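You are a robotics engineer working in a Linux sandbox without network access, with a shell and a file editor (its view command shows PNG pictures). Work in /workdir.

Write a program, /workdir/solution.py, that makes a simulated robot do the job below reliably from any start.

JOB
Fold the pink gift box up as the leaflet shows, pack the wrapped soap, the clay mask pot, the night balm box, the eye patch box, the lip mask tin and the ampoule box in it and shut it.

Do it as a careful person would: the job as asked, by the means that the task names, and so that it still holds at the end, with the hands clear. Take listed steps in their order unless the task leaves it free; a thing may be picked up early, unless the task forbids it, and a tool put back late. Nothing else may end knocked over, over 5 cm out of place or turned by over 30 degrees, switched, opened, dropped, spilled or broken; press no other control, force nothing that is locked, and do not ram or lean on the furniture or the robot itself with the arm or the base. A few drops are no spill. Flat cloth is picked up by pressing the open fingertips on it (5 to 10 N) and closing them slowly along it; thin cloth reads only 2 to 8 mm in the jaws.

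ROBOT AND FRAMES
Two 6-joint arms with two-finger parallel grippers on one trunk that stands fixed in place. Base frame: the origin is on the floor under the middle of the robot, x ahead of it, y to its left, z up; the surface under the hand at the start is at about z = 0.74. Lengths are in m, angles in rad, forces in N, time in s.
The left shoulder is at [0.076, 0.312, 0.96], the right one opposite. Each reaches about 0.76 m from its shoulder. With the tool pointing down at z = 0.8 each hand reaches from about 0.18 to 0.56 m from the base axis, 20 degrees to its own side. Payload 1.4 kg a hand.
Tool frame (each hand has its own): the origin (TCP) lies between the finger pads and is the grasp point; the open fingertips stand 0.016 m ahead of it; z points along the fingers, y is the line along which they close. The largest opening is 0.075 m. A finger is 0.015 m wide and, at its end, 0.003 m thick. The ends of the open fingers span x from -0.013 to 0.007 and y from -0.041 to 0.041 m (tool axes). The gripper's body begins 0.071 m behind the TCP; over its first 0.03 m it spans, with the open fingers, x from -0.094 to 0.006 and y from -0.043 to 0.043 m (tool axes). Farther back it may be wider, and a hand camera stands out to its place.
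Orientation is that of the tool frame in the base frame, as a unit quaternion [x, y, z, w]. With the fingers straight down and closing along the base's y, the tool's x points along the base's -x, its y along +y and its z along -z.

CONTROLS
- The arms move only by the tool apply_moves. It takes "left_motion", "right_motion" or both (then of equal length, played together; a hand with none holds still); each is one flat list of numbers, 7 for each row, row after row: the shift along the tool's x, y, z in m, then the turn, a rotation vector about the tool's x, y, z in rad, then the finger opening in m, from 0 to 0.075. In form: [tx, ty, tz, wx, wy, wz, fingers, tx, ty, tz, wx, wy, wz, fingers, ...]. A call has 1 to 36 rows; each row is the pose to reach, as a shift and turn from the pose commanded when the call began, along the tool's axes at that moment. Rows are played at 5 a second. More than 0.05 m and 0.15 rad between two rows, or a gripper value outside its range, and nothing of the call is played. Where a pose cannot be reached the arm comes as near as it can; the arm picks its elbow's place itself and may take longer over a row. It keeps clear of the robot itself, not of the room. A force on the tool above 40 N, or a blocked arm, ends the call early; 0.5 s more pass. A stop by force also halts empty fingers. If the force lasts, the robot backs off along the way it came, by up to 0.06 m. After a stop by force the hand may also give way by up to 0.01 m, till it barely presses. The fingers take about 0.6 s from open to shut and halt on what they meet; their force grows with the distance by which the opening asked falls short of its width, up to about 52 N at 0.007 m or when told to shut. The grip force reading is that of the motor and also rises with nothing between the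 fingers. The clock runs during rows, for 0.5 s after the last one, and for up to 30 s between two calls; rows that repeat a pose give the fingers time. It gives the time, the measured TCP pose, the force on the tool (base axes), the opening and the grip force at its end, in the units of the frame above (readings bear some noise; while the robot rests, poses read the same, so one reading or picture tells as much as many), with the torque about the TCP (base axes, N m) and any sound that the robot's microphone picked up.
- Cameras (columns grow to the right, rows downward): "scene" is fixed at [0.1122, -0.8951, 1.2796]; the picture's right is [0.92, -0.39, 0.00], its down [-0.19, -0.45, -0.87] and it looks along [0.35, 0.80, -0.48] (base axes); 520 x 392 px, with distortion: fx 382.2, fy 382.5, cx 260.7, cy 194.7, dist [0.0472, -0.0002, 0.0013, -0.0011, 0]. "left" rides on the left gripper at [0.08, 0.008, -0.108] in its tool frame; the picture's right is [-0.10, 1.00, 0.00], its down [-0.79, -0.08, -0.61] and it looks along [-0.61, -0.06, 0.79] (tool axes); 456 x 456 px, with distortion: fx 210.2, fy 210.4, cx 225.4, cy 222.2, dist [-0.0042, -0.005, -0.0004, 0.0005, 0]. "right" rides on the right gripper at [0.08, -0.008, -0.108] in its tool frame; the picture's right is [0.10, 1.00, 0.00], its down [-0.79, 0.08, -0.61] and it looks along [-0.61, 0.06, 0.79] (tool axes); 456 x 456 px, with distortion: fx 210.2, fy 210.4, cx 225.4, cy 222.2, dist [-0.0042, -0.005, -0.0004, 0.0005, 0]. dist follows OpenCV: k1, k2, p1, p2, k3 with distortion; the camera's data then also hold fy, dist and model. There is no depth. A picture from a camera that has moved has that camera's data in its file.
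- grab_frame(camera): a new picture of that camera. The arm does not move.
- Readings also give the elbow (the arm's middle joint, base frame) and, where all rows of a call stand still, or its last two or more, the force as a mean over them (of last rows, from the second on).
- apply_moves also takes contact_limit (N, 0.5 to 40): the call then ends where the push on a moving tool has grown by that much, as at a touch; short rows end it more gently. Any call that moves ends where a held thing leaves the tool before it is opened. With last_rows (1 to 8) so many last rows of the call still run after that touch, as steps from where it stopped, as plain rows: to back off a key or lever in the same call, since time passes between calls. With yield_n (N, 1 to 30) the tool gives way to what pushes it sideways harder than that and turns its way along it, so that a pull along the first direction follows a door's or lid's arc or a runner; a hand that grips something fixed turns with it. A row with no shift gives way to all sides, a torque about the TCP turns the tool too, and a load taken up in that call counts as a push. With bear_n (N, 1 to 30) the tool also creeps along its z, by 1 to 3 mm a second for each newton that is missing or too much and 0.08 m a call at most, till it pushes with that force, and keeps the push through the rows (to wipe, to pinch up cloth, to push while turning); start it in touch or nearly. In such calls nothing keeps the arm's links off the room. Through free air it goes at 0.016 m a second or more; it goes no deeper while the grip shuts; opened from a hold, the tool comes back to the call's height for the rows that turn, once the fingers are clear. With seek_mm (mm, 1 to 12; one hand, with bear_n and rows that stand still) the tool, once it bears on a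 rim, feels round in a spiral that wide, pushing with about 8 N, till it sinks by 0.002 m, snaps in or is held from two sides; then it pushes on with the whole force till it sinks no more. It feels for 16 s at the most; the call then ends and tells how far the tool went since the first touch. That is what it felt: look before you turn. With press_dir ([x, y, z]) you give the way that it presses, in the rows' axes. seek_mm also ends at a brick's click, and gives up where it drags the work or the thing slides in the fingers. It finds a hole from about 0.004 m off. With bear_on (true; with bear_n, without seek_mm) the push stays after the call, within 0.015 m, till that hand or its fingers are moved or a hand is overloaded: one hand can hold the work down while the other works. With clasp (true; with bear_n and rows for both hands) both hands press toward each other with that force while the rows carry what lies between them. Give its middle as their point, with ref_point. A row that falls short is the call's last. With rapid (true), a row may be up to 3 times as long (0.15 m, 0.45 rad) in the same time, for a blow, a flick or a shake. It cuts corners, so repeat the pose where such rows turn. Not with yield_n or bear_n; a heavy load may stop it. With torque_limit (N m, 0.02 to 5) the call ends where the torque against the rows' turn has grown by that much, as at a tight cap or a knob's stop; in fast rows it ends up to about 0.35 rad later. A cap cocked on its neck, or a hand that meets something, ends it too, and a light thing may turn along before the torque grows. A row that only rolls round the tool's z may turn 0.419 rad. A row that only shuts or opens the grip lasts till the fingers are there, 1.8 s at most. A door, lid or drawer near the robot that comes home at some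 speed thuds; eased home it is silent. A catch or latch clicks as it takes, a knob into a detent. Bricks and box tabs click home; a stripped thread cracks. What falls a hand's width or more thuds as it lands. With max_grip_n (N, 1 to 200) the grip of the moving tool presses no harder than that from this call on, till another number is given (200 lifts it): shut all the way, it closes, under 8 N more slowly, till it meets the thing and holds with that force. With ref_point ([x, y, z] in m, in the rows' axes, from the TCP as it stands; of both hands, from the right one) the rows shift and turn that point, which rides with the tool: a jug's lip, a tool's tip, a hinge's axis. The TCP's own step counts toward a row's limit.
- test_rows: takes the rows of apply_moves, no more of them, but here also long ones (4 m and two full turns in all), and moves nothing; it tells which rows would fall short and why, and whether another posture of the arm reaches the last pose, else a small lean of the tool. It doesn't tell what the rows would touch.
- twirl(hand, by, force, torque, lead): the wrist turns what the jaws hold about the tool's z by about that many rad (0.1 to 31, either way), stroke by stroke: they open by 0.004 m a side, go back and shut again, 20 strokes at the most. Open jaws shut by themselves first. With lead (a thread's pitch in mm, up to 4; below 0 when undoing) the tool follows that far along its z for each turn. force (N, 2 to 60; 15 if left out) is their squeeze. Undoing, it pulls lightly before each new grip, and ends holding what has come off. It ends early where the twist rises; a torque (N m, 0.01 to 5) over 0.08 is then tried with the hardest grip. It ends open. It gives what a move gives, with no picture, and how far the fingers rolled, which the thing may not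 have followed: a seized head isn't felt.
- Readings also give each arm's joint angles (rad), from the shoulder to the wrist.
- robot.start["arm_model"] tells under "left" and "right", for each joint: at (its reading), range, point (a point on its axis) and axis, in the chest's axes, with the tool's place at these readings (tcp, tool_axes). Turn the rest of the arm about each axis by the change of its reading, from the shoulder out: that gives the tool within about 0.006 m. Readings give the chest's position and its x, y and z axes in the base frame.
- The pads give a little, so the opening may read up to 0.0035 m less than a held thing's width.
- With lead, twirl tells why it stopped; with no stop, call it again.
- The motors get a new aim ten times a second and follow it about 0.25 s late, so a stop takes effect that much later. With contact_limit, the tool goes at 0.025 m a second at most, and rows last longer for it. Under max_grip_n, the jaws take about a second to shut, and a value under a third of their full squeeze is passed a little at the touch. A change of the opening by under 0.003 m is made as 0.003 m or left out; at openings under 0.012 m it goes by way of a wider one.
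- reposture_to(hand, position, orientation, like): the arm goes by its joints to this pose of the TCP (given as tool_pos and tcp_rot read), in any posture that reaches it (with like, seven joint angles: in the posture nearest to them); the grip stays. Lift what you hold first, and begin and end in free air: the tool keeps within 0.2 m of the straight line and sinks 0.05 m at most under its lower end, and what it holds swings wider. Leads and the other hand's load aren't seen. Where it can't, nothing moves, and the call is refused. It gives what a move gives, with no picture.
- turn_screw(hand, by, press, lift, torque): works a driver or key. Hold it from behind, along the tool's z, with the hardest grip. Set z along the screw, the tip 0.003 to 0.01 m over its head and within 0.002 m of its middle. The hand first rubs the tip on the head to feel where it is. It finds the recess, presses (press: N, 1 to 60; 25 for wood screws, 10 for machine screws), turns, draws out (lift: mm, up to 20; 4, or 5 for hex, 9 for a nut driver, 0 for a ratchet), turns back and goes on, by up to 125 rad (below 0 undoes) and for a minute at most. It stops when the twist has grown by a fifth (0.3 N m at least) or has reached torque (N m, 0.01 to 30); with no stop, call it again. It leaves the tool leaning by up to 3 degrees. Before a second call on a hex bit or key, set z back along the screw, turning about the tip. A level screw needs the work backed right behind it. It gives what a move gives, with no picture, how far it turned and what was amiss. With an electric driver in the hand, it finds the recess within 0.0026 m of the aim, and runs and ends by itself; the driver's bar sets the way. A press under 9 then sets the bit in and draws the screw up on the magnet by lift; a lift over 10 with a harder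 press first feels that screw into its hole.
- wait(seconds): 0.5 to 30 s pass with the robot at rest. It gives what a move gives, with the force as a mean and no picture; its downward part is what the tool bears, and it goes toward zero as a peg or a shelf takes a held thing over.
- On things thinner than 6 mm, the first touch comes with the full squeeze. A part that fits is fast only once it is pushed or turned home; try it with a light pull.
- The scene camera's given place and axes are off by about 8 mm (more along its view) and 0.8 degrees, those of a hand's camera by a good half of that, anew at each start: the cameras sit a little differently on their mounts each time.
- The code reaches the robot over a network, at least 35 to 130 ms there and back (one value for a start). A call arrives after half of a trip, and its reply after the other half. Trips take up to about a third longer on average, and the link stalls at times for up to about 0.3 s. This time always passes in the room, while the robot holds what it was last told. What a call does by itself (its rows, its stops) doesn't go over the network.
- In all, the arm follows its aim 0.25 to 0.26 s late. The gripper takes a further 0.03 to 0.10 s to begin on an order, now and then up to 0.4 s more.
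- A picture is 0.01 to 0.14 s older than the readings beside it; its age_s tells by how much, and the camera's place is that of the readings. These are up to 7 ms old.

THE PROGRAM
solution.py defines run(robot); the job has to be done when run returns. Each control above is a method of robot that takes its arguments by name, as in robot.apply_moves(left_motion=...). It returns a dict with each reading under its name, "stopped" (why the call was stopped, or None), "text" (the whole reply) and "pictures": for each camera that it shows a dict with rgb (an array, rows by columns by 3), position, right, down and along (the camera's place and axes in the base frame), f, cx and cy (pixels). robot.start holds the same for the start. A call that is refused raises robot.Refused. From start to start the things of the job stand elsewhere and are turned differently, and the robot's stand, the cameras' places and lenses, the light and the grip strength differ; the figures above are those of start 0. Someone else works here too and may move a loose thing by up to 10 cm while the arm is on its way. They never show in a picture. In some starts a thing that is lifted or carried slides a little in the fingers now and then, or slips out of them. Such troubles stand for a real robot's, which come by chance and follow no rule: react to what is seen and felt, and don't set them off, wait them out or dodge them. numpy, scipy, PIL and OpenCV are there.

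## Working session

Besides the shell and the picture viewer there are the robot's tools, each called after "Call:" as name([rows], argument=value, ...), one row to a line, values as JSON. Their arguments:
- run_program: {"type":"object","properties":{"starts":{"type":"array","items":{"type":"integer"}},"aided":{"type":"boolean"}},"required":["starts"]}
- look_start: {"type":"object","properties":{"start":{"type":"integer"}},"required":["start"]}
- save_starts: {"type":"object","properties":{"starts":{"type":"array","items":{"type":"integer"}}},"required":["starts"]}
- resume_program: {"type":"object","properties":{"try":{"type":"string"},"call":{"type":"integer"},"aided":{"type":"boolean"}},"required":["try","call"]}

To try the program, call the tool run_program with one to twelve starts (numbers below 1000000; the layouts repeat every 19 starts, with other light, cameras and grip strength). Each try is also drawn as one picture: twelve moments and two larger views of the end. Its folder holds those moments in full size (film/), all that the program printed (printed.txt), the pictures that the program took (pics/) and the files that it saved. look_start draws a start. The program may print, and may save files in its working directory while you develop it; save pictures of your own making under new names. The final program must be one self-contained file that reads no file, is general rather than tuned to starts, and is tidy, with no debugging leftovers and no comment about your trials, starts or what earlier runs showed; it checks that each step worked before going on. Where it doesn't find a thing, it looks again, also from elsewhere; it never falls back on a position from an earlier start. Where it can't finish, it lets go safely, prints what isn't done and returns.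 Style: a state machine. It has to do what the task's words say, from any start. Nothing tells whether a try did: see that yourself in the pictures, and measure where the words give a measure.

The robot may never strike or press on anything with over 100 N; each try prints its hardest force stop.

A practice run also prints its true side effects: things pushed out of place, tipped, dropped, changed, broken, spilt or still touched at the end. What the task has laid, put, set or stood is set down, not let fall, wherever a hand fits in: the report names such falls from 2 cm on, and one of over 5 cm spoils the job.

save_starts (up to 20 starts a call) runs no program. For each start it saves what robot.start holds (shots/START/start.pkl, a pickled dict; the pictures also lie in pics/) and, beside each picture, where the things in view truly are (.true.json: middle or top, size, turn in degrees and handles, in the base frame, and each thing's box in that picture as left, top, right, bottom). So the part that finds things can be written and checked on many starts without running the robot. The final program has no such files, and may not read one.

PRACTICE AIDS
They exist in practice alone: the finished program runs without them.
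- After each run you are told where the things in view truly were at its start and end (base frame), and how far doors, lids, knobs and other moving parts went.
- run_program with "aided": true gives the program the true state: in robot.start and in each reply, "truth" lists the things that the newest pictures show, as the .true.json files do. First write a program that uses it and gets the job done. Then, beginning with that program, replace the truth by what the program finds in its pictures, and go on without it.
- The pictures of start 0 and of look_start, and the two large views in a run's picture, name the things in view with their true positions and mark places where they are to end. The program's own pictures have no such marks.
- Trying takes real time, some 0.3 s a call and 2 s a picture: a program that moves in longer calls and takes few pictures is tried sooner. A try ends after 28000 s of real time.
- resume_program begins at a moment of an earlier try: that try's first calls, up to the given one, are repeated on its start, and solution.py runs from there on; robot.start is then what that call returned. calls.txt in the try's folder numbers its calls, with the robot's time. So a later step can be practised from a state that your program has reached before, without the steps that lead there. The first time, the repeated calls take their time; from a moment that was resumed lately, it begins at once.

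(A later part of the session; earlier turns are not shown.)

```bash
cd /workdir/dev; cat p6_rig.py p5_room.py x_dev.py
```

```text
# ---------------------------------------------------------------- looking and making room

SPOTS = (("lid", -0.2), ("floor", -0.04), ("floor", 0.04), ("front", 0.1), ("inner", 0.165))
TIPS = ((0, 0), (18, 0), (36, 0), (-25, 0), (0, 36), (0, -36), (28, 28), (28, -28))
GAZE = np.array([0.024, 0.0, 0.156])    # middle of what a hand's camera sees best, tool frame


def heading(degrees):
    return np.array([math.cos(math.radians(degrees)), math.sin(math.radians(degrees)), 0.0])


def upright(degrees, tip_forward=0.0, tip_aside=0.0):
    """Fingers down with the camera side towards a heading, or tipped away from the camera,
    or to its side."""
    return axes(-UP, heading(degrees)) @ rot_exp(np.radians([tip_aside, -tip_forward, 0.0]))


def places(x, y, yaw):
    """Motions on the table, as an array of poses."""
    x, y, yaw = np.broadcast_arrays(x, y, yaw)
    T = np.tile(np.eye(4), x.shape + (1, 1))
    T[..., 0, 0], T[..., 0, 1], T[..., 0, 3] = np.cos(yaw), -np.sin(yaw), x
    T[..., 1, 0], T[..., 1, 1], T[..., 1, 3] = np.sin(yaw), np.cos(yaw), y
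    return T


class Way:
    """A way of doing a step: the arm, its farthest poses for the box at the origin, what speaks
    against it, how far the elbow has to be bent at first, and whatever else the step needs."""

    def __init__(self, arm, poses, cost=0.0, elbow=0.0, **details):
        self.arm, self.poses, self.cost, self.elbow = arm, np.array(poses), cost, elbow
        self.__dict__.update(details)

    def reached(self, T, spare):
        """For each of some places of the box, whether the arm reaches all of the poses."""
        good = self.arm.kin.solve(T @ self.poses[0])[:, 2] > self.elbow + 8 * spare
        for target in self.poses:
            good[good] = self.arm.reaches(T[good] @ target, spare)
        return good

    def price(self, T):
        return self.cost + 0.3 * self.arm.effort(T @ self.poses[0])


class Rig:
    """The robot with its newest reading, and what it knows of the box and the table."""

    def __init__(self, robot):
        self.robot, self.reading = robot, dict(robot.start)
        self.estimate, self.room = Estimate(), None
        self.arms = {hand: Arm(self, hand) for hand in HANDS}
        self.left, self.right = self.arms.values()

    def call(self, name, **arguments):
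        reply = getattr(self.robot, name)(**arguments)
        self.reading = self.reading | reply
        return reply

    def picture(self, camera):
        return self.call("grab_frame", camera=camera)["pictures"][camera]

    @property
    def box(self):
        return self.estimate.box

    @property
    def place(self):
        """Motion from the box at the origin to where it stands."""
        return places(*self.estimate.mean[:3])

    @property
    def model(self):
        """The box as it is folded now, at the origin."""
        return self.box.moved(0, 0, 0)

    def view(self, camera):
        picture = self.picture(camera)
        return View(picture) if camera == "scene" else self.arms[camera].view(picture)

    def face(self, arm, point, avoid=None):
        """Bring a hand's camera over a point, or as near to that as it gets."""
        inward = unit((arm.kin.base - point) * [1, 1, 0])
        ways = [(degrees, tip, back) for degrees in range(0, 360, 15) for tip in (0, 15, 30)
                for back in (0, 0.05, 0.1, 0.15, -0.05)]
        poses = np.array([tool_at(point + back * inward, upright(degrees, tip), GAZE)
                          for degrees, tip, back in ways])
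        cost = arm.effort(poses) + [0.02 * tip + 20 * abs(back) for _, tip, back in ways]
        if avoid is not None:
            cost += 5 * np.maximum(poses[:, :3, 0] @ avoid[:3, 0], 0)
        self.reach(arm, poses[np.argmin(cost + 100 * ~arm.reaches(poses))])

    def look(self, arm, at=(0.0, 0.0), groups=()):
        """Look at the box from over a point of it, and from elsewhere if that doesn't do."""
        self.estimate.loosen(0.01, *CREASES)
        for attempt in range(3):
            self.face(arm, carry(self.box.frame(), [*at, 0.0]), arm.goal if attempt else None)
            views = [self.view(arm.hand), self.view("scene")]
            if attempt == 2:
                self.estimate.find(views[1])
            if self.estimate.update(views, groups):
                return
            self.estimate.disturb(0.02)
        raise Trouble("the box isn't seen as expected")

    def holds(self, spots=SPOTS, later=()):
        """The ways to press on the box with the shut fingertips, where it lies on the table, clear
        of its panels as they are now and as they will be folded later."""
        model, found = self.model, []
        rims, frames = np.vstack([model.folded(f).rims() for f in ({}, *later)]), model.frames()
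        for (name, v), u in itertools.product(spots, (0.0, -0.06, 0.06)):
            if carry(frames[name], [u, v, 0.0])[2] > TABLE + 0.006:
                continue
            point = np.array([u, v, TABLE + CARD])
            for degrees, tip in itertools.product(range(0, 360, 20), TIPS):
                T = tool_at(point, upright(degrees, *tip))
                if not touches([shifted(T, k * UP) for k in (0, 0.02, 0.04)], 0.0, rims, 0.009):
                    found += [Way(arm, [T, shifted(T, 0.08 * UP)],
                                  0.03 * math.hypot(*tip) + 10 * abs(u), point=point)
                              for arm in self.arms.values()]
        return found

    def pair(self, ways, holds, T, spare):
        """The best way of doing a step and of holding the box meanwhile, for a place of it."""
        best, found = np.inf, None
        for way in ways:
            rest = [hold for hold in holds if hold.arm is not way.arm]
            if rest:
                gaps = arms_apart(way.arm.kin.balls(T @ way.poses), rest[0].arm.kin.balls(
                    T @ np.array([hold.poses for hold in rest])))
                cost = np.where(gaps > 0.012 + spare, 200 * np.maximum(0.05 - gaps, 0)
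                                + [hold.cost for hold in rest], np.inf) + way.price(T)
                if cost.min() < best:
                    best, found = cost.min(), (way, rest[int(np.argmin(cost))])
        return found

    def choose(self, ways, holds, footing, T, spare):
        """The first of some places of the box at which a step can be done, and how."""
        first = np.array([way.reached(T, spare) for way in ways]) & self.room.bears(T, footing, spare)
        for k in np.flatnonzero(first.any(0))[:40]:
            able = list(itertools.compress(ways, first[:, k]))
            if holds is None:
                return k, (min(able, key=lambda way: way.price(T[k])), None)
            near = np.zeros(len(holds), bool)
            for arm in {way.arm.other for way in able}:
                own = np.array([hold.arm is arm for hold in holds])
                near[own] = arm.reaches(T[k] @ np.array([hold.poses for hold in holds])[own],
                                        spare).all(1)
            found = self.pair(able, list(itertools.compress(holds, near)), T[k], spare)
            if found:
                return k, found
        return None, None

    def station(self, ways, holds=None, footing=()):
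        """See to it that the box stands where one of some ways of doing a step is in reach,
        together with one of some ways of holding it, and with the points of footing over the
        table. It gives the best way and hold, or None for both if there is no such place."""
        turns = np.radians(np.arange(-64, 65, 8)) if self.handles() else [0.0]
        shifts = np.array(np.meshgrid(np.arange(-0.21, 0.22, 0.015), np.arange(-0.3, 0.31, 0.03),
                                      turns)).reshape(3, -1).T
        shifts = shifts[np.argsort(np.linalg.norm(shifts * [1, 1, 0.2], axis=1))]
        for _ in range(4 if ways and holds != [] else 0):
            for spare in (0.008, 0.0):
                found = self.choose(ways, holds, footing, self.place[None], spare)[1]
                if found:
                    return found
            now = self.estimate.mean[:3]
            goals = now + shifts[self.room.passable(self.model, now, shifts)]
            batches = itertools.product((0.018, 0.01), np.array_split(goals, len(goals) // 100 + 1))
            for spare, batch in batches:
                k, found = self.choose(ways, holds, footing, places(*batch.T), spare)
                if found:
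                    self.slide(batch[k])
                    break
            else:
                break
        return None, None

    def clear_for(self, arm, poses):
        """Take the other hand out of the way of one that is to go to some poses."""
        if arm.gap(arm.route(poses[0]) + list(poses)) < 0.03:
            arm.other.rise(0.1)
            if arm.other.gap(arm.other.route(arm.other.berth)) < 0:
                arm.travel(arm.berth)
            arm.other.travel(arm.other.berth)

    def reach(self, arm, T, width=OPEN):
        """Bring a hand to a pose over the box."""
        arm.rise(0.1)
        self.clear_for(arm, [T])
        arm.travel(T, width)

    def join(self, arm, T, width):
        """Bring a hand to a pose over the box, round the other one, which holds the box."""
        arm.rise(0.1)
        enough = min(0.015, arm.gap([T]) - 0.002, arm.gap([arm.goal]) - 0.002)
        away = unit((arm.kin.base - arm.other.kin.base) + (T - arm.other.goal)[:3, 3] * [3, 3, 0])
        shifts = [far * turn(UP, angle) @ away + up * UP for far in (0.06, 0.12, 0.18)
                  for up in (0.02, 0.08) for angle in (0.0, 0.8, -0.8)]
        detours = [[]] + [[shifted(T, way)] for way in shifts] + [
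            [shifted(arm.goal, way), shifted(T, way)] for way in shifts] + [[arm.berth]]
        for stops in detours:
            legs = zip([*stops, T], [arm.goal, *stops])
            if all(arm.reaches(end) and arm.gap(arm.route(end, since)) > enough
                   for end, since in legs):
                break
        for stop in (*stops, T):
            arm.travel(stop, width)

    def pin(self, hold, force=12.0):
        """Press the box on the table, or take it by a side."""
        arm, (T, over) = hold.arm, self.place @ hold.poses
        if hold.point is None:
            self.reach(arm, over, 0.04)
            arm.move(T, step=0.02, hold=1)
            arm.settle(0.003)
            arm.move(width=0, hold=2, max_grip_n=20)
        else:
            self.reach(arm, over, 0.0)
            arm.bear(T, carry(self.place, hold.point), force)

    def unpin(self, hold):
        if hold.point is None:
            hold.arm.move(width=0.04, hold=1, max_grip_n=200)
        else:
            hold.arm.lift_off()
        hold.arm.move(shifted(hold.arm.goal, 0.065 * UP))

    def let_go(self):
        """After a mishap, bring both hands back to where they wait."""
        for _ in range(3):
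            try:
                for arm in self.arms.values():
                    arm.back_out()
                for arm in sorted(self.arms.values(), key=lambda arm: -arm.gap(arm.route(arm.berth))):
                    arm.travel(arm.berth, OPEN)
                return
            except Halt:
                continue

    def handles(self, later=()):
        """The ways to take the box by a side that stands, clear of its other panels as they are
        now and as they will be folded later."""
        model, found = self.model, []
        for name in ("near", "far"):
            angle = math.degrees(model.folds[name])
            own = [panel for panel in PANELS if name in lineage(panel)]
            rims = np.vstack([model.folded(folds).rims(*own) for folds in ({}, *later)])
            for side, pitch, along in itertools.product(
                    (1, -1) if angle > 70 else (), (0, 18, -18, 35, -35), (0.0, 0.025, -0.025)):
                crease = Crease(model, name, along)
                T = tool_at(crease.at(crease.length - 0.02, angle), crease.grip(angle, side, pitch))
                poses = [T, shifted(T, 0.07 * UP)]
                if (not touches(poses, 0.04, rims, 0.009)
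                        and along * (T[:3, 0] @ crease.axis) > -0.001):
                    found += [Way(arm, poses, 0.03 * abs(pitch) + 10 * abs(along), point=None)
                              for arm in self.arms.values()]
        return found

    def slide(self, goal):
        """Move the box on the table, as far towards a goal as one hand gets."""
        now = self.estimate.mean[:3].copy()
        stops = np.linspace(now, goal, int(np.linalg.norm((goal - now) * [1, 1, 0.2]) / 0.012) + 2)
        path, handles = places(*stops.T), self.handles()
        ways = handles or self.holds([("floor", 0.0)])
        counts = [np.cumprod(way.reached(path, 0.0)).sum() for way in ways]
        count, way = max(zip(counts, ways), key=lambda item: (item[0], -item[1].price(path[0])))
        if count < 2:
            raise Trouble("the box is out of reach")
        self.clear_for(way.arm, path[[0, count // 2, count - 1]] @ way.poses[1])
        (self.haul if handles else self.drag)(way, path[:count])
        self.estimate.mean[:3] = stops[count - 1]
        self.estimate.disturb(0.01)
        self.look(way.arm)

    def haul(self, handle, path):
        """Move the box by a side."""
        self.pin(handle)
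        handle.arm.move(*path @ shifted(handle.poses[0], 0.002 * UP), hold=1)
        handle.arm.settle(0.003)
        self.unpin(handle)

    def drag(self, hold, path):
        """Move the box with a fingertip pressed on its floor."""
        arm, point, T = hold.arm, hold.point, hold.poses[0]
        self.pin(hold, 10.0)
        friction = -4 * unit((path[-1] - path[0])[:3, 3])
        for part in np.array_split(path, len(path) // 8 + 1):
            arm.move(*[arm.pressing(P @ T, carry(P, point), 10 * UP + friction) for P in part])
            arm.keep(part[-1] @ T, 10)
        for _ in range(3):
            if apart(path[-1] @ T, arm.tool())[0] > 0.006:
                arm.move(hold=1)
                arm.keep(path[-1] @ T, 10)
        arm.lift_off()


# ---------------------------------------------------------------- the table

CELL = 0.005
GRID = np.stack(np.meshgrid(np.arange(0.0, 1.0, CELL), np.arange(-1.0, 0.7, CELL), [TABLE],
                            indexing="ij"), -1)[:, :, 0]


def distances(mask):
    """For each cell of the table's map, how far it is from the nearest cell outside a mask."""
    return cv2.distanceTransform(mask.astype(np.uint8), cv2.DIST_L2, 5) * CELL


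class Room:
    """A map of where the table bears the box, and of what is in its way."""

    def __init__(self, table, things):
        self.inside, self.clear = distances(table), distances(~things)

    @staticmethod
    def least(field, T, points):
        """The least value of a map under some points, for each of some motions."""
        where = T[:, :2, :3] @ np.asarray(points).T + T[:, :2, 3:] - GRID[0, 0, :2, None]
        i, j = np.clip((where / CELL).round().astype(int), 0,
                       np.array(field.shape)[:, None] - 1).swapaxes(0, 1)
        return field[i, j].min(1)

    def bears(self, T, points, spare):
        return self.least(self.inside, T, points) > spare if len(points) else True

    def passable(self, model, now, shifts):
        """Which shifts of x, y and yaw keep the box on the table and clear of other things."""
        corners = model.corners()
        outline = np.vstack([corners, (corners + np.roll(corners, 1, 0)) / 2])
        good = np.ones(len(shifts), bool)
        for field, points, least in ((self.inside, [[0, 0, 0], [0, -0.12, 0]], 0.05),
                                     (self.clear, outline, 0.02)):
            least = min(least, self.least(field, places(*now)[None], points)[0])
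            for t in (1.0, 0.66, 0.33):
                good[good] = self.least(field, places(*(now + t * shifts[good]).T), points) >= least
        return good


# ---- development harness
import pickle, os, copy, time
np.set_printoptions(linewidth=220,suppress=True,precision=3)
INRUN='runs' in os.getcwd()
LOG=open('log.txt','w') if INRUN else None
ST=int(os.getcwd().split('start')[-1].split('_')[0]) if INRUN else 0
NAMES={'right side':'near','left side':'far','front wall':'front','wall top':'top','inner wall':'inner','back wall':'back','lid':'lid','lid flap':'flap','right lid wing':'near wing','left lid wing':'far wing','right front ear':'near front ear','left front ear':'far front ear','right back ear':'near back ear','left back ear':'far back ear'}
class D:
    n=0; log={}; T={}; fresh=[]; tag=''
def say(*a): print(f'#{D.n}',*a,file=LOG,flush=True)
_call=Rig.call
def _note(rig,r):
    if r.get('truth'): D.fresh=[t['name'].replace('pink gift box ','') for t in r['truth']]
    for t in r.get('truth') or []: D.T[t['name'].replace('pink gift box ','')]=t
    D.log[D.n]=dict(last={k:v for k,v in rig.reading.items() if k not in('pictures','truth','arm_model')},T=dict(D.T),fresh=list(D.fresh),pics=dict(r.get('pictures') or {}),tag=D.tag,aim={h:a.aim for h,a in rig.arms.items()},mem={'tag':D.tag})
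def _logged(rig,name,**kw):
    r=_call(rig,name,**kw); D.n+=1; _note(rig,r)
    if name!='grab_frame':
        import inspect
        who=[f.function for f in inspect.stack(0)[1:7] if f.function not in('play','move','call','main','run','<module>')][:2]
        for h in HANDS:
            if h+'_motion' in kw: st(rig.arms[h],'  '+'<'.join(who))
    if name=='apply_moves' and 'out of reach' in r['text']: say('SHORT',[x for x in r['text'].split('\n') if 'out of reach' in x][0][55:])
    if r.get('stopped'): say('STOP',r['stopped'][:110])
    for k,v in r.items():
        if v and ('sound' in k or 'hear' in k): say('SOUND',v)
    return r
Rig.call=_logged
def truebox():
    b=D.T['pink gift box']; return Box(b['centre'][0],b['centre'][1],np.radians((b['yaw']+360)%360-180),{v:np.radians(D.T[k]['now']) for k,v in NAMES.items() if k in D.T})
def short(n): return ''.join(w[0] if i or ' ' in n else w for i,w in enumerate(n.split()))
def truth():
    if 'pink gift box' not in D.T: return ''
    b=D.T['pink gift box']
    return f"[{b['centre'][0]*1000:.0f} {b['centre'][1]*1000:.0f} {(b['centre'][2]-0.741)*1000:.0f} y{(b['yaw']+360)%360-180:.0f} t{b['tilt']}] "+' '.join(f"{short(v)}={D.T[k]['now']:.0f}" for k,v in NAMES.items() if k in D.fresh and abs(D.T[k]['now'])>0.7)
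def st(arm,tag=''):
    T=arm.tool(); say(tag,arm.hand[0],'tip',((carry(T,TIP)-[0,0,TABLE])*1000).round().astype(int),'err',((carry(T,TIP)-carry(arm.goal,TIP))*1000).round().astype(int),f"w {arm.get('gripper_width')*1000:.1f} g {arm.get('grip_force'):.0f} F",np.round(arm.get('force')).astype(int),truth())
def snap(rig,extra=None):
    """remember the program's state at this call, for resuming"""
    robot=rig.robot; rig.robot=None; D.log[D.n]['state']=pickle.dumps((rig,extra)); rig.robot=robot; say('SNAP')
def run(robot):
    extra=None
    if globals().get('RESUME'):
        L=pickle.load(open(f'/workdir/runs/{RESUME[0]}/log.pkl','rb')); D.n=RESUME[1]; e=L[D.n]; D.T=dict(e['T']); D.fresh=e['fresh']
        D.log={0:L[0],D.n:e}; rig,extra=Unpick(L[RESUME[-1]]['state']); rig.robot=robot
        if len(RESUME)>2:
            rig.reading=dict(e['last']); b=truebox(); c=carry(b.frame(),[0,-0.002,0]); E=rig.estimate; E.place(Box(c[0],c[1],b.yaw),0.003)
            for k,v in NAMES.items():
                if k in D.T: E.assume(v,np.radians(D.T[k]['now']),0.03)
            for h,a in rig.arms.items():
                a.resume(); a.aim=e['aim'][h]; a.width=a.get('gripper_width')
    else:
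        rig=Rig(robot); _note(rig,robot.start); D.log[0]['start']={k:v for k,v in robot.start.items() if k!='pictures'}
    try: main(rig) if extra is None else main(rig,extra)
    except Trouble as e: say('TROUBLE',e)
    finally: pickle.dump(D.log,open('log.pkl','wb'))
import io
class _P(pickle.Pickler):
    def persistent_id(s,o): return o.__name__ if isinstance(o,type) and globals().get(o.__name__) is o and o.__module__==__name__ else None
class _U(pickle.Unpickler):
    def persistent_load(s,i): return globals()[i]
def Pick(o):
    f=io.BytesIO(); _P(f).dump(o); return f.getvalue()
def Unpick(b): return _U(io.BytesIO(b)).load()
def snap(rig,extra=None):
    robot=rig.robot; rig.robot=None; D.log[D.n]['state']=Pick((rig,extra)); rig.robot=robot; say('SNAP')
def lean(heading,tilt,roll=0):
    h=np.radians(heading); t=np.radians(tilt); d=np.array([np.cos(h),np.sin(h),0])
    return axes(d*np.sin(t)-UP*np.cos(t),-d*np.cos(t)-UP*np.sin(t))@turn(UP,np.radians(roll))

XE=[.235,.28,.25,.2,.238,.229,.198,.226,.34,.24,.308,.244,.247,.25,.238,.34,.244,.247,.177]
XL=[.623,.668,.65,.6,.65,.62,.59,.62,.76,.638,.73,.614,.67,.7,.63,.705,.656,.63,.583]
ITEMS=['wrapped soap','clay mask pot','night balm box','eye patch box','lip mask tin','ampoule box']
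def stub_room(rig):
    import json,glob
    T={}
    for f in glob.glob(f'/workdir/shots/{ST%19}/pics/*.true.json'):
        d=json.load(open(f)); d=d if isinstance(d,list) else d.get('things',d)
        for t in d: T[t['name']]=t
    x,y=GRID[...,0],GRID[...,1]; b=rig.box
    table=(x>XE[ST%19])&(y>b.y-0.45); things=(x>XL[ST%19])|(x<0.17)
    for n in ITEMS:
        if n in T: things|=np.hypot(x-T[n]['centre'][0],y-T[n]['centre'][1])<0.065
    rig.room=Room(table,things)
def begin(rig):
    v=View(rig.robot.start['pictures']['scene']); rig.estimate.find(v); rig.estimate.update([v]); stub_room(rig); rig.look(rig.right)
_update=Estimate.update
def _logged_update(E,views,groups=()):
    before=Pick((E,[(v.camera,v.given,v.pivot,v.gain,v.free>0) for v in views],list(groups))); t=time.time()
    mean0,cov0=E.mean.copy(),E.cov.copy()
    ok=_update(E,views,groups); D.log[D.n].setdefault('updates',[]).append(before); o=''
    if 'pink gift box' in D.T:
        b=truebox(); c=carry(E.box.frame(),[0,0.002,0]); o=f"err {np.array([(c[0]-b.x)*1000,(c[1]-b.y)*1000,np.degrees(E.mean[2]-b.yaw)]).round(1)} "
        o+=' '.join(f"{short(v)} {E.angle(v):.0f}/{D.T[k]['now']:.0f}{'' if k in D.fresh else '?'}" if k in D.T else f"{short(v)} {E.angle(v):.0f}/-" for k,v in NAMES.items() if abs(E.angle(v))>2.5 or abs(D.T.get(k,{}).get('now',0))>2.5)
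    bad=False
    if 'pink gift box' in D.T and D.n>0:
        wrong=[v for k,v in NAMES.items() if k in D.fresh and v not in('top','inner') and abs(E.angle(v)-D.T[k]['now'])>10]
        bad=not ok or wrong or np.hypot(c[0]-b.x,c[1]-b.y)>0.013 or ('inner wall' in D.fresh and abs(E.angle('top')+E.angle('inner')-np.degrees(b.folds['top']+b.folds['inner']))>14)
    say('LOOK','BAD' if bad else 'good',ok,f'{E.agreement:.2f} at {E.mean[0]:.3f} {E.mean[1]:.3f} {np.degrees(E.mean[2]):.0f}',o,f'{time.time()-t:.1f}s')
    if bad and CHEAT:
        E.mean,E.cov=mean0,cov0
        c=carry(b.frame(),[0,-0.002,0]); E.place(Box(c[0],c[1],b.yaw),0.003)
        for k,v in NAMES.items():
            if k in D.fresh: E.assume(v,np.radians(D.T[k]['now']),0.03)
        return True
    return ok
CHEAT=True
Estimate.update=_logged_update
def tv(*names):
    inv={v:k for k,v in NAMES.items()}
    return ' '.join(f"{short(n)}={D.T[inv[n]]['now']:.1f}{'' if inv[n] in D.fresh else '?'}" for n in names if inv[n] in D.T)
def local(arm):
    return (carry(inverse(truebox().frame()),carry(arm.tool(),TIP))*1000+[0,2,0]).round().astype(int)
```

```bash
cd /workdir/dev; cat p7_fold.py p8_wall.py
```

```text
# ---------------------------------------------------------------- folding

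PAD = 0.003                             # thickness of a fingertip
PRESS = 19.0                            # N with which the claw stands on the card


class Claw:
    """The hand as a claw for a panel that lies flat: one fingertip stands on the card inside the
    crease, and the other takes the panel's edge by friction and brings it up as the hand rolls."""

    def __init__(self, crease, side, pitch):
        self.crease, self.side, self.pitch = crease, side, pitch
        self.inset = OPEN - crease.length - 0.009

    def sole(self, width, share):
        """A point between the inner fingertip (share 0) and the outer one (1), tool frame."""
        return np.array([0.0015 - 0.0055 * np.sign(self.pitch),
                         self.side * (width / 2 + PAD) * (1 - 2 * share), 0.016])

    def pose(self, roll, width=OPEN, share=0.0, place=None):
        if place is None:
            place = self.crease.at(-self.inset - PAD, 0)
        return tool_at(place, self.crease.grip(90 + roll, self.side, self.pitch),
                       self.sole(width, share))

    def poses(self, roll):
        """The farthest poses of a stroke."""
        return [self.pose(0), shifted(self.pose(0), 0.07 * UP), self.pose(roll, 0.06)]

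    def press(self, arm, rolls, share, opening=None, force=PRESS, **options):
        """Roll about the point that the hand stands on, wherever that has got to."""
        now = arm.get("gripper_width")
        place = carry(arm.tool(), self.sole(now, share))
        arm.move(*[arm.pressing(self.pose(roll, opening or now, share, place), place, force * UP)
                   for roll in rolls], turn_step=0.149, **options)
        arm.keep(None, force)

    def bite(self, arm, roll, flat):
        """Stand on the card and close on the edge. At a flat panel both fingertips have to be
        down, and the fingers then stall. It gives the roll at which they do, or None."""
        share, shut = 0.4 if flat else 0.0, self.inset + self.crease.length - 0.005
        self.press(arm, [roll], share)
        for _ in range(4):
            before = arm.tool()[:3, 3]
            arm.move(width=shut, hold=2, max_grip_n=25)
            if not flat or arm.get("grip_force") > 8:
                return roll
            outward = (arm.tool()[:3, 3] - before) @ self.crease.out > 0.002
            roll += 1.4 if outward else -1.4
            arm.move(width=OPEN, hold=1)
            self.press(arm, [roll], share)
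        return None

    def stroke(self, arm, roll, last, flat):
        arm.rig.reach(arm, shifted(self.pose(roll), 0.07 * UP))
        arm.touch(self.pose(roll))
        arm.trim = np.zeros(3)
        level = self.bite(arm, roll, flat)
        if level is not None:
            roll = level + 6
            self.press(arm, [roll], 0, width=self.crease.length - 0.002, max_grip_n=6)
            with contextlib.suppress(Slip):
                while roll < last and arm.get("gripper_width") > self.crease.length:
                    rolls = np.minimum(roll + np.array([6.5, 13]), last)
                    roll = rolls[-1]
                    self.press(arm, np.unique(rolls), 0)
        arm.width = arm.get("gripper_width")
        self.press(arm, [roll], 0.4 * (level is None), OPEN, 8, width=OPEN, max_grip_n=200)
        arm.trim, place = np.zeros(3), carry(arm.tool(), self.sole(OPEN, 0))
        arm.move(self.pose(roll, place=place + 0.012 * UP), self.pose(0, place=place + 0.08 * UP),
                 step=0.02)
        return level


def over_fold(rest):
    """How far a crease has to be folded to stay at an angle when let go."""
    return rest / 0.53


def raised(rig, name):
    """The angle at which a panel's edge stands over its crease."""
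    return rig.estimate.angle(name) + (rig.estimate.angle("top") if name == "inner" else 0)


def claw_up(rig, name, along, attempt):
    """Bring a flat panel's edge off the table by one stroke."""
    arm, crease = rig.right, Crease(rig.model, name, along)
    footing = [crease.at(-0.03, 0), crease.at(crease.length + 0.02, 0)]
    kinds = [(side, pitch) for pitch in np.roll([8, -8], attempt) for side in (1, -1)]

    def plan(box, side, pitch):
        between_ears = side * (0.025 + 0.001 * pitch) * (name == "inner")
        return Claw(Crease(box, name, along + between_ears), side, pitch)
    for least, elbow in ((42, 1.15), (34, 1.0), (26, 0.8)):
        way, _ = rig.station([Way(arm, plan(rig.model, *kind).poses(least), 10 * k, elbow, kind=kind)
                              for k, kind in enumerate(kinds)], footing=footing)
        if way:
            break
    else:
        raise Trouble(f"there is no room to bring the {name} panel within reach")
    claw = plan(rig.box, *way.kind)
    last = max(r for r in range(least, 49) if r == least or arm.reaches(claw.poses(r)).all())
    inward = unit((arm.kin.base - claw.crease.point) * [1, 1, 0])
    level = -0.8 + 1.2 * inward @ claw.crease.out      # under load the arm tips the hand outward
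    flat = raised(rig, name) < 5
    claw.stroke(arm, level if flat else level + 2.5, last, flat)


class Pinch:
    """The hand holds a panel by its faces, over its edge, and swings it about the crease."""
    LIFT = 0.005                        # the crease is held a little off the table

    def __init__(self, crease, angle, side, pitch):
        self.crease, self.angle, self.side, self.pitch = crease, angle, side, pitch
        self.first = float(np.clip(52 + angle, 55, max(angle, 90)))
        room = (crease.at(crease.length, angle)[2] - TABLE - 0.003) / crease.way(self.first)[2]
        self.depth = min(room - 0.006 * abs(math.sin(math.radians(pitch))), 0.02)

    def pose(self, angle, lift=0.0, aside=0.0):
        """With the panel's edge between the fingers, at an angle of the panel."""
        R = self.crease.grip(max(angle, self.first), self.side, self.pitch)
        edge = self.crease.at(self.crease.length, angle) + lift * UP
        return tool_at(edge - self.depth * self.crease.way(max(angle, self.first))
                       + aside * R[:, 1] * self.side, R)

    def approach(self):
        """Over the edge and round it, with the outer finger just clear of it."""
        T = self.pose(self.angle, aside=0.008)
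        ends = carry(T, [[x, y, TIP[2]] for x in (-0.004, 0.007) for y in (-0.025, 0.025)])
        T = shifted(T, UP * max(TABLE + 0.003 - ends[:, 2].min(), 0.0))
        return [shifted(T, 0.075 * UP), shifted(T, 0.015 * UP - 0.012 * T[:3, 2]), T]

    def poses(self, last):
        return self.approach() + [self.pose(a, self.LIFT) for a in np.linspace(self.first, last, 5)]

    def take(self, arm):
        over, near, T = self.approach()
        arm.rig.reach(arm, over, 0.044)
        arm.move(near, hold=1)
        arm.settle()
        arm.move(T, step=0.01)
        arm.move((self.pose(self.angle), 0.012), step=0.004)
        arm.move(width=0, hold=2, max_grip_n=12)

    def swing(self, arm, last):
        """Fold the panel that far, let it come back to where it stays, and let go."""
        count = int((last - self.angle) / 8) + 2
        arm.move(*[self.pose(a, self.LIFT * min(k / 3, 1)) for k, a in
                   enumerate(np.linspace(self.angle, last, count))][1:], hold=2, max_grip_n=35)
        rest = max(0.53 * last + 3, self.first)
        arm.move(*[self.pose(a, 0.5 * self.LIFT) for a in np.linspace(last, rest, 8)[1:]])
        arm.move(width=0.04, hold=1, max_grip_n=200)
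        arm.move(shifted(arm.goal, 0.04 * self.crease.way(rest)))


def swing_up(rig, name, along, target, least):
    """Pinch a panel whose edge is off the table and fold it to a target angle, or as near to that
    as the arm gets. It tells whether there was room for that."""
    arm = rig.right
    kinds = [(side, pitch) for pitch in (0, 15, -15, 28, -28) for side in (1, -1)]
    footing = [Crease(rig.model, name, along).at(-0.02, 0)]

    def plan(box, side, pitch):
        between_ears = side * (0.018 + 0.0005 * pitch) * (name == "inner")
        return Pinch(Crease(box, name, along + between_ears), raised(rig, name), side, pitch)
    for last in np.linspace(target, least, 3):
        way, _ = rig.station([Way(arm, plan(rig.model, *kind).poses(last), 0.3 * abs(kind[1]),
                                  kind=kind) for kind in kinds], footing=footing)
        if way:
            pinch = plan(rig.box, *way.kind)
            pinch.take(arm)
            pinch.swing(arm, last)
            return True
    return False


class Clamp:
    """One fingertip stands on the card behind a panel that is up, and the other one lays the
    panel down flat towards it."""
    RADIUS = 0.027                      # of the place where the outer fingertip pushes

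    def __init__(self, crease, side, pitch):
        self.crease, self.side, self.pitch = crease, side, pitch
        self.inset = crease.length + 0.005

    def pose(self, roll, width, place):
        sole = [0.0015 - 0.0055 * np.sign(self.pitch), self.side * (width / 2 + PAD), TIP[2]]
        return tool_at(place, self.crease.grip(90 + roll, self.side, self.pitch), sole), width

    def at(self, angle, place):
        """With the outer fingertip on the panel at an angle of it."""
        out, up, _ = self.RADIUS * heading(angle) + [self.inset, 0, 0]
        return self.pose(math.degrees(math.atan2(up, out)), math.hypot(out, up), place)

    @property
    def place(self):
        return self.crease.at(-self.inset - PAD, 0)

    def poses(self):
        T = self.pose(7, OPEN, self.place)[0]
        return [shifted(T, 0.014 * self.crease.out + z * UP) for z in (0.08, 0.011)] + [T] + [
            self.at(angle, self.place)[0] for angle in (90, 125, 180)]

    def stroke(self, arm):
        over, beside, T = self.poses()[:3]
        arm.rig.reach(arm, over)
        arm.move(beside, step=0.025)
        arm.bear(T, self.place, 10.0)
        place = self.place + (arm.tool()[2, 3] - T[2, 3]) * UP

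        def pressed(rows):
            return [(arm.pressing(T, place, 10 * UP), width) for T, width in rows]
        path = pressed([self.pose(20, OPEN, place)] + [self.at(a, place) for a in range(60, 186, 8)])
        arm.move(*path, hold=4, max_grip_n=15)
        arm.move(*path[::-1], max_grip_n=200)
        arm.lift_off()
        arm.move(over)


def clamp_down(rig, name, along):
    kinds = [(side, pitch) for pitch in (0, 12, -12, 24, -24) for side in (1, -1)]
    crease = Crease(rig.model, name, along)
    way, _ = rig.station([Way(rig.right, Clamp(crease, *kind).poses(), 0.1 * abs(kind[1]), kind=kind)
                          for kind in kinds], footing=[crease.at(-0.05, 0)])
    if not way:
        raise Trouble(f"there is no room to bring the {name} panel within reach")
    Clamp(Crease(rig.box, name, along), *way.kind).stroke(way.arm)


class Scoop:
    """The pad of one open finger takes a panel's edge, which is off the table, and carries it round
    the crease; past the upright, the fingertip presses the panel down."""

    def __init__(self, crease, angle, last, side, lean, pitch):
        self.crease, self.side, self.axes = crease, side, crease.grip(90 - lean, side, pitch)
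        self.first, self.last = angle, last
        self.depth = min(crease.at(crease.length, angle)[2] - TABLE - 0.004, 0.012)

    def tip_at(self, point):
        return tool_at(point, self.axes, [0.0015, -self.side * OPEN / 2, TIP[2]])

    def pose(self, angle, push=0.0):
        crease = self.crease
        depth = np.interp(angle, [self.first, max(70, self.first + 1)], [self.depth, 0.012])
        return self.tip_at(crease.at(crease.length, angle) - depth * crease.way(max(angle, 90))
                           - push * crease.out)

    def approach(self):
        return [shifted(self.pose(self.first, -0.012), z * UP) for z in (0.075, 0.006, 0.0)]

    def path(self):
        angles = np.linspace(self.first, self.last, int((self.last - self.first) / 7) + 2)
        pushes = np.interp(angles, [30, 60, 120, 160], [0.014, 0.008, 0.006, 0.0])
        return list(map(self.pose, angles, pushes))

    def retreat(self):
        """Let the panel come back to where it stays."""
        return [*map(self.pose, np.linspace(self.last, 88, 9)[1:]), self.pose(88, -0.006),
                shifted(self.pose(88, -0.006), 0.05 * UP)]

    def poses(self):
        return self.approach()[::2] + self.path()[::-5] + self.retreat()[-1:]

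    def stroke(self, arm):
        over, near, down = self.approach()
        arm.rig.join(arm, over, OPEN)
        arm.move(near, step=0.025, hold=1)
        arm.settle()
        arm.move(down, self.path()[0], step=0.01, hold=1)
        arm.move(*self.path(), hold=10)
        arm.move(*self.retreat())


def held_stroke(rig, what, plan, kinds, holds, force=16.0):
    """One hand holds the box down while the other makes a stroke. plan gives the stroke for a box
    and a kind; kinds tells what speaks against each."""
    way, hold = rig.station([Way(arm, plan(rig.model, *kind).poses(), cost, kind=kind)
                             for kind, cost in kinds.items() for arm in rig.arms.values()],
                            holds, [[0, 0, 0]])
    if not way:
        raise Trouble(f"there is no room to reach the {what}")
    rig.pin(hold, force)
    plan(rig.box, *way.kind).stroke(way.arm)
    rig.unpin(hold)
    return way.arm


def kinds_of(leans, pitches):
    """Ways to hold a hand at a crease, the first lean and no pitch being the best."""
    return {(side, lean, pitch): 0.1 * (abs(lean - leans[0]) + abs(pitch))
            for side in (1, -1) for lean in leans for pitch in pitches}


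def scoop_up(rig, name, last):
    held_stroke(rig, name + " side",
                lambda box, *kind: Scoop(Crease(box, name), raised(rig, name), last, *kind),
                kinds_of((15, 7), (0, 15, -15)),
                rig.holds(later=[{name: math.radians(a)} for a in (90, 125, last)]))


def fold_side(rig, name):
    for attempt in range(12):
        angle = raised(rig, name)
        if angle > 84:
            return
        try:
            if angle > 11:
                scoop_up(rig, name, P.get('last', 172))
            else:
                claw_up(rig, name, 0.0, attempt)
        except Halt:
            rig.let_go()
        rig.estimate.disturb(0.01)
        rig.estimate.loosen(0.1 * (angle > 11), name + " front ear", name + " back ear")
        angles = np.radians(np.arange(0, 112 if angle > 11 else 50, 3))
        rig.look(rig.right, (0.03 * PANELS[name].out[0], 0), [[{name: a} for a in angles]])
    raise Trouble(f"the {name} side doesn't stay up")


def fold_flat(rig, name, goal, least, along=0.0, at=(0.0, 0.0)):
    """Fold a panel up from the table till it stays at about the goal angle."""
    target = over_fold(goal)
    for attempt in range(P.get('tries',16)):
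        angle = raised(rig, name)
        if angle > least:
            return
        try:
            swung = angle > 14 and swing_up(rig, name, along, target, over_fold(least + 4))
            if not swung:
                claw_up(rig, name, along, attempt)
        except Halt:
            swung = True
            rig.let_go()
        rig.estimate.disturb(0.01)
        angles = np.radians(np.arange(0, 112 if swung else angle + 40, 3))
        rig.look(rig.right, at, [[{name: a} for a in angles]])
    raise Trouble(f"the {name} panel doesn't stay up")
P={}


# ---------------------------------------------------------------- the ears and the front wall

class Fork:
    """The fingers straddle an ear from above, and the wrist rolls it round its crease."""

    def __init__(self, box, name, side, lean):
        wall = name.split()[0]
        self.first = math.degrees(box.folds[name])
        self.loose = Crease(box, name)
        self.held = Crease(box.folded({wall: math.radians(90 - lean)}), name)
        self.righting = -0.009 * (UP + Crease(box, wall).out)     # pulls the side upright
        self.side = side                # 1 with the camera towards the ear's tip

    def pose(self, degrees, crease=None):
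        crease = crease or self.held
        down = -self.held.axis * np.sign(self.held.axis[2])
        return tool_at(crease.at(0.035 + 0.008 * self.side, degrees),
                       axes(down, self.side * self.held.way(degrees)))

    def approach(self):
        T = self.pose(self.first, self.loose)
        return [shifted(T, 0.07 * UP), T]

    def poses(self, last):
        return self.approach() + [self.pose(a) for a in np.linspace(self.first, last, 4)[1:]] + [
            shifted(self.pose(85), 0.07 * UP)]


def fold_ear(rig, name):
    """One hand holds the box down while the other folds an ear in."""
    last = 148
    kinds = list(itertools.product((1, -1), (5, 12)))
    way, hold = rig.station([Way(arm, Fork(rig.model, name, *kind).poses(last), 0.2 * kind[1],
                                 kind=kind) for kind in kinds for arm in rig.arms.values()],
                            rig.holds(), [[0, 0, 0]])
    if not way:
        raise Trouble(f"there is no room to reach the {name}")
    arm, fork = way.arm, Fork(rig.box, name, *way.kind)
    over, down = fork.approach()
    rig.pin(hold)
    rig.join(arm, over, 0.04)
    arm.move(down, step=0.02, hold=1)
    arm.settle(0.003)
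    arm.move((fork.pose(fork.first), 0.012), step=0.004)
    arm.move(*[fork.pose(a) for a in np.linspace(fork.first, last, 18)], width=0.004, hold=6)
    arm.move(*[fork.pose(a) for a in np.linspace(last, 85, 8)[1:]])
    arm.move(width=0, max_grip_n=5)
    arm.move(shifted(arm.goal, fork.righting), step=0.004, hold=1)
    arm.move(width=0.025, max_grip_n=200)
    arm.move(shifted(arm.goal, 0.07 * UP))
    rig.unpin(hold)
    rig.estimate.disturb(0.005)
    side = name.split()[0]
    rig.estimate.loosen(0.1, side)
    rig.look(arm, (0.04 * PANELS[side].out[0], 0.06 * PANELS[name].out[1]),
             [[{name: a} for a in np.radians(np.arange(0, 120, 4))]])


def strip(wall, bend, radius):
    """A place on the inner wall, as (outward, up) from the front wall's crease, for an angle of
    the front wall and of the inner wall against it."""
    return (0.056 * heading(wall) + radius * heading(wall + bend))[:2]


class Lift:
    """The fingers pinch the standing inner wall and draw the front wall up by it."""

    def __init__(self, box, side, lean, pitch):
        self.crease = Crease(box, "front", side * (0.012 + 0.0005 * pitch))
        self.side, self.lean, self.pitch = side, lean, pitch
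        self.wall = math.degrees(box.folds["front"])
        self.bend = math.degrees(box.folds["top"] + box.folds["inner"])

    def pose(self, wall, slant):
        out, up = strip(wall, slant - wall, 0.036)
        return tool_at(self.crease.point + out * self.crease.out + up * UP,
                       self.crease.grip(slant, self.side, self.pitch))

    def approach(self):
        T = self.pose(self.wall, min(self.wall + self.bend, 90 + self.lean))
        return [shifted(T, 0.06 * UP), T]

    def path(self):
        return list(map(self.pose, np.linspace(self.wall, 66, 10),
                        np.linspace(min(self.wall + self.bend, 90 + self.lean), 90 + self.lean, 10)))

    def retreat(self):
        end = self.pose(38, 90 + self.lean)
        return [end, shifted(end, -0.045 * end[:3, 2])]

    def poses(self):
        return self.approach() + self.path()[::-5] + self.retreat()[1:]

    def stroke(self, arm):
        over, down = self.approach()
        arm.rig.join(arm, over, 0.04)
        arm.move(down, step=0.02, hold=1)
        arm.settle(0.003)
        arm.move(width=0, hold=2, max_grip_n=20)
        arm.move(*self.path(), hold=4)
        low, away = self.retreat()
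        arm.move(low, step=0.012)
        arm.move(width=0.04, hold=1, max_grip_n=200)
        arm.move(away)


class Tuck:
    """The open hand leans over the front wall. The outer finger raises the wall and backs it,
    while the inner one folds the inner wall down over the ears."""

    def __init__(self, box, side, lean, pitch):
        self.crease = Crease(box, "front", side * (0.012 + 0.0005 * pitch))
        self.side, self.lean, self.pitch = side, lean, pitch
        self.first = math.degrees(box.folds["front"])

    def pose(self, outer, lean, width):
        """With the outer fingertip at a place, as (outward, up) from the crease."""
        point = self.crease.point + outer[0] * self.crease.out + outer[1] * UP
        return tool_at(point, self.crease.grip(90 - lean, self.side, self.pitch),
                       [0.0015, -self.side * width / 2, TIP[2]]), width

    def approach(self):
        out, up = strip(self.first, 0, 0)
        return [self.pose((out + 0.016, max(up - 0.018, 0.011) + z), self.lean, OPEN)
                for z in (0.09, 0.0)]

    def raising(self, off):
        return [self.pose(0.043 * heading(wall) + [off, 0, 0], self.lean, OPEN)
                for wall in np.linspace(self.first, 90, 7)]

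    def tucking(self, bend, off):
        inner = strip(90, bend, 0.032)
        outer = np.array([0.0, np.interp(bend, [60, 90, 120, 150], [0.043, 0.036, 0.03, 0.024])])
        lean = math.degrees(math.atan2(inner[1] - outer[1], outer[0] - inner[0]))
        return self.pose(outer + [off, 0], np.clip(lean, 0, self.lean),
                         float(np.linalg.norm(inner - outer)))

    def poses(self):
        return [T for T, _ in self.approach() + self.raising(0)[::6]
                + [self.tucking(bend, 0) for bend in (110, 165)]] + [
                    shifted(self.tucking(165, 0)[0], 0.06 * UP)]
```

```bash
cd /workdir; sed -n '/^RESUME/,$p' runs/051_start5/solution.py | head -80; echo ------; sed -n '/^RESUME/,$p' runs/047_start5/solution.py | tail -45; cat dev/y.sh dev/fl.sh dev/lid.sh
```

```text
RESUME=('047_start5',390)
def main(rig,extra):
    def show(arm): say('S',local(arm),f"w {rig.left.get('gripper_width')*1000:.1f} g {rig.left.get('grip_force'):.0f}",np.round(arm.get('force')),np.round(rig.left.get('force')),tv('front','top','inner','near','far','near front ear','far front ear'))
    L,R=rig.left,rig.right; side=-1
    best=None
    for ul,pitch in itertools.product((-0.06,-0.03,0.03,0.06),(0,25,-25,40,-40)):
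        C=Crease(rig.box,'front',ul); TL=tool_at(C.point-0.0024*C.out+0.024*UP,C.grip(90,side,pitch))
        if not L.reaches(TL,0.005): continue
        PS=[];K=[]
        for u in (-0.075,-0.05,0.05,0.075):
            if abs(u-ul)<0.06: continue
            for d,t in itertools.product(range(0,360,15),TIPS):
                PS.append(tool_at(carry(rig.box.frame(),[u,0.0715,0.056]),upright(d,*t))); K.append((u,d,t))
        PS=np.array(PS); g=arms_apart(L.kin.balls([TL]),R.kin.balls(PS[:,None]))
        sc=np.where(R.reaches(PS,0.005),np.minimum(g,0.03)-0.0004*np.array([math.hypot(*k[2]) for k in K])-0.0002*abs(pitch),-9); k=np.argmax(sc)
        if best is None or sc[k]>best[0]: best=(sc[k],g[k],ul,pitch,K[k],TL,PS[k])
    say(best[:5]); TL,TR=best[5:]
    L.move(width=0.014,hold=1,max_grip_n=200); L.move(TL,step=0.015,hold=1); L.settle(0.002); L.move(width=0,hold=3,max_grip_n=10); show(L)
    R.lift_off(); R.move(shifted(R.goal,0.09*UP)); say(R.gap(R.route(shifted(TR,0.04*UP))),R.kin.solve(TR),R.joints()); rig.join(R,shifted(TR,0.04*UP),0.0); R.move(shifted(TR,0.008*UP),hold=1); R.settle(); show(R)
    snap(rig,1)
    pt=carry(TR,TIP)
    for F in (5,10,15,20,25,30,35):
        R.move(R.pressing(TR,pt,F*UP),step=0.005,hold=2); show(R)
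    L.move(width=0.012,hold=2,max_grip_n=200); show(R)
    L.move(width=0.0,hold=3,max_grip_n=10); show(R)
    R.lift_off(); show(R)
    L.move(width=0.04,hold=2,max_grip_n=200); show(L)
    L.move(shifted(L.goal,0.06*UP)); show(L)
    snap(rig,1)
------
RESUME=('042_start5',307)
def main(rig,extra):
    def show(arm): say('S',local(arm),f"w {arm.get('gripper_width')*1000:.0f}/{arm.width*1000:.0f} g {arm.get('grip_force'):.0f}",np.round(arm.get('force')),tv('front','top','inner','near','far','near front ear','far front ear'))
    pins=lambda: rig.holds([('floor',-0.055)])
    if extra!=2:
        arm=held_stroke(rig,'inner',lambda box,side,lean,pitch:Scoop(Crease(box,'inner',side*(0.012+0.0005*pitch)),raised(rig,'inner'),168,side,lean,pitch),kinds_of((15,7),(0,12,-12,24,-24)),pins())
        rig.estimate.disturb(0.01); rig.estimate.loosen(0.1,'top')
        rig.look(arm,(0,0.08),[choices(4,inner=(10,110))])
        snap(rig,1)
        arm=held_stroke(rig,'inner',Lift,kinds_of((25,15),(0,12,-12,24,-24)),pins())
        rig.estimate.disturb(0.01); rig.estimate.loosen(0.1,'top','near','far')
        rig.look(arm,(0,0.08),[choices(6,front=(0,60),inner=(50,100))])
        if rig.estimate.angle('front')<20: return
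    way,hold=rig.station([Way(arm,Tuck(rig.model,*k).poses(),c,kind=k) for k,c in kinds_of((45,),(0,12,-12,24,-24)).items() for arm in rig.arms.values()],pins(),[[0,0,0]])
    if extra!=2: snap(rig,2)
    rig.pin(hold,16); arm=way.arm; S=Tuck(rig.box,*way.kind); say(way.kind)
    R=S.approach(); rig.join(arm,*R[0]); arm.move(R[1],step=0.02,hold=1); arm.settle(0.002); show(arm)
    arm.move(*S.raising(0.005),hold=1); show(arm)
    for off in (0.005,0.003,0.001,-0.001):
        for b in (85,100,115,130,145,160,180):
            arm.move(S.tucking(b,off),step=0.008,max_grip_n=20); show(arm)
            if arm.get('gripper_width')>arm.width+0.009: break
        else: break
        arm.move(S.tucking(90,off),S.tucking(70,off),step=0.008); show(arm)
    else: return
    arm.move(width=0,hold=3,max_grip_n=40); show(arm)
    snap(rig,3)
    for k in range(3):
        arm.move(shifted(arm.goal,-0.004*UP),hold=1); show(arm)
    arm.move(width=arm.get('gripper_width')+0.03,hold=2,max_grip_n=200); show(arm)
    arm.move(shifted(arm.goal,0.06*UP)); show(arm)
    rig.unpin(hold)
    rig.face(rig.right,carry(rig.box.frame(),[0,0.05,0])); rig.picture('right'); snap(rig,1)
#!/bin/bash
# usage: y.sh < experiment  (all tidy parts + harness + main(rig))
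cd /workdir; cat dev/p[1-9]*_*.py dev/x_dev.py - > solution.py; python3 -m py_compile solution.py
#!/bin/bash
# fl.sh RUNDIR from to [keep-regex of truth fields]: compact trace
awk -F'[# ]' -v a=${2:-0} -v b=${3:-9999} '$2>=a&&$2<=b' /workdir/runs/$1/log.txt | grep -v "  travel\|  rise\|  settle" | sed 's/<[a-z_]* / /; s/  */ /g; s/\[ /[/g' | python3 -c "
import sys,re
last={}; lb=None
for l in sys.stdin:
    l=l.rstrip(); m=re.search(r' (\[[-\d ]+y-?\d+ t\d+\])(.*)',l)
    if m:
        d=dict(x.split('=') for x in m.group(2).split()); o=' '.join(k+'='+v for k,v in d.items() if last.get(k)!=v); last.update(d)
        l=l[:m.start()]+(' '+m.group(1) if m.group(1)!=lb else '')+' '+o; lb=m.group(1)
    print(l.replace('tip ','')[:${4:-170}])
"
#!/bin/bash
# trace of the last run without the finished creases
cd /workdir; d=${2:-$(ls runs | tail -1)}
sed -E 's/ (near|far|front|top|inner|nfe|ffe|nbe|fbe)[= ][-0-9/?.]+//g' runs/$d/log.txt | grep -vE "${1:- tip \[}" | cut -c1-170
```

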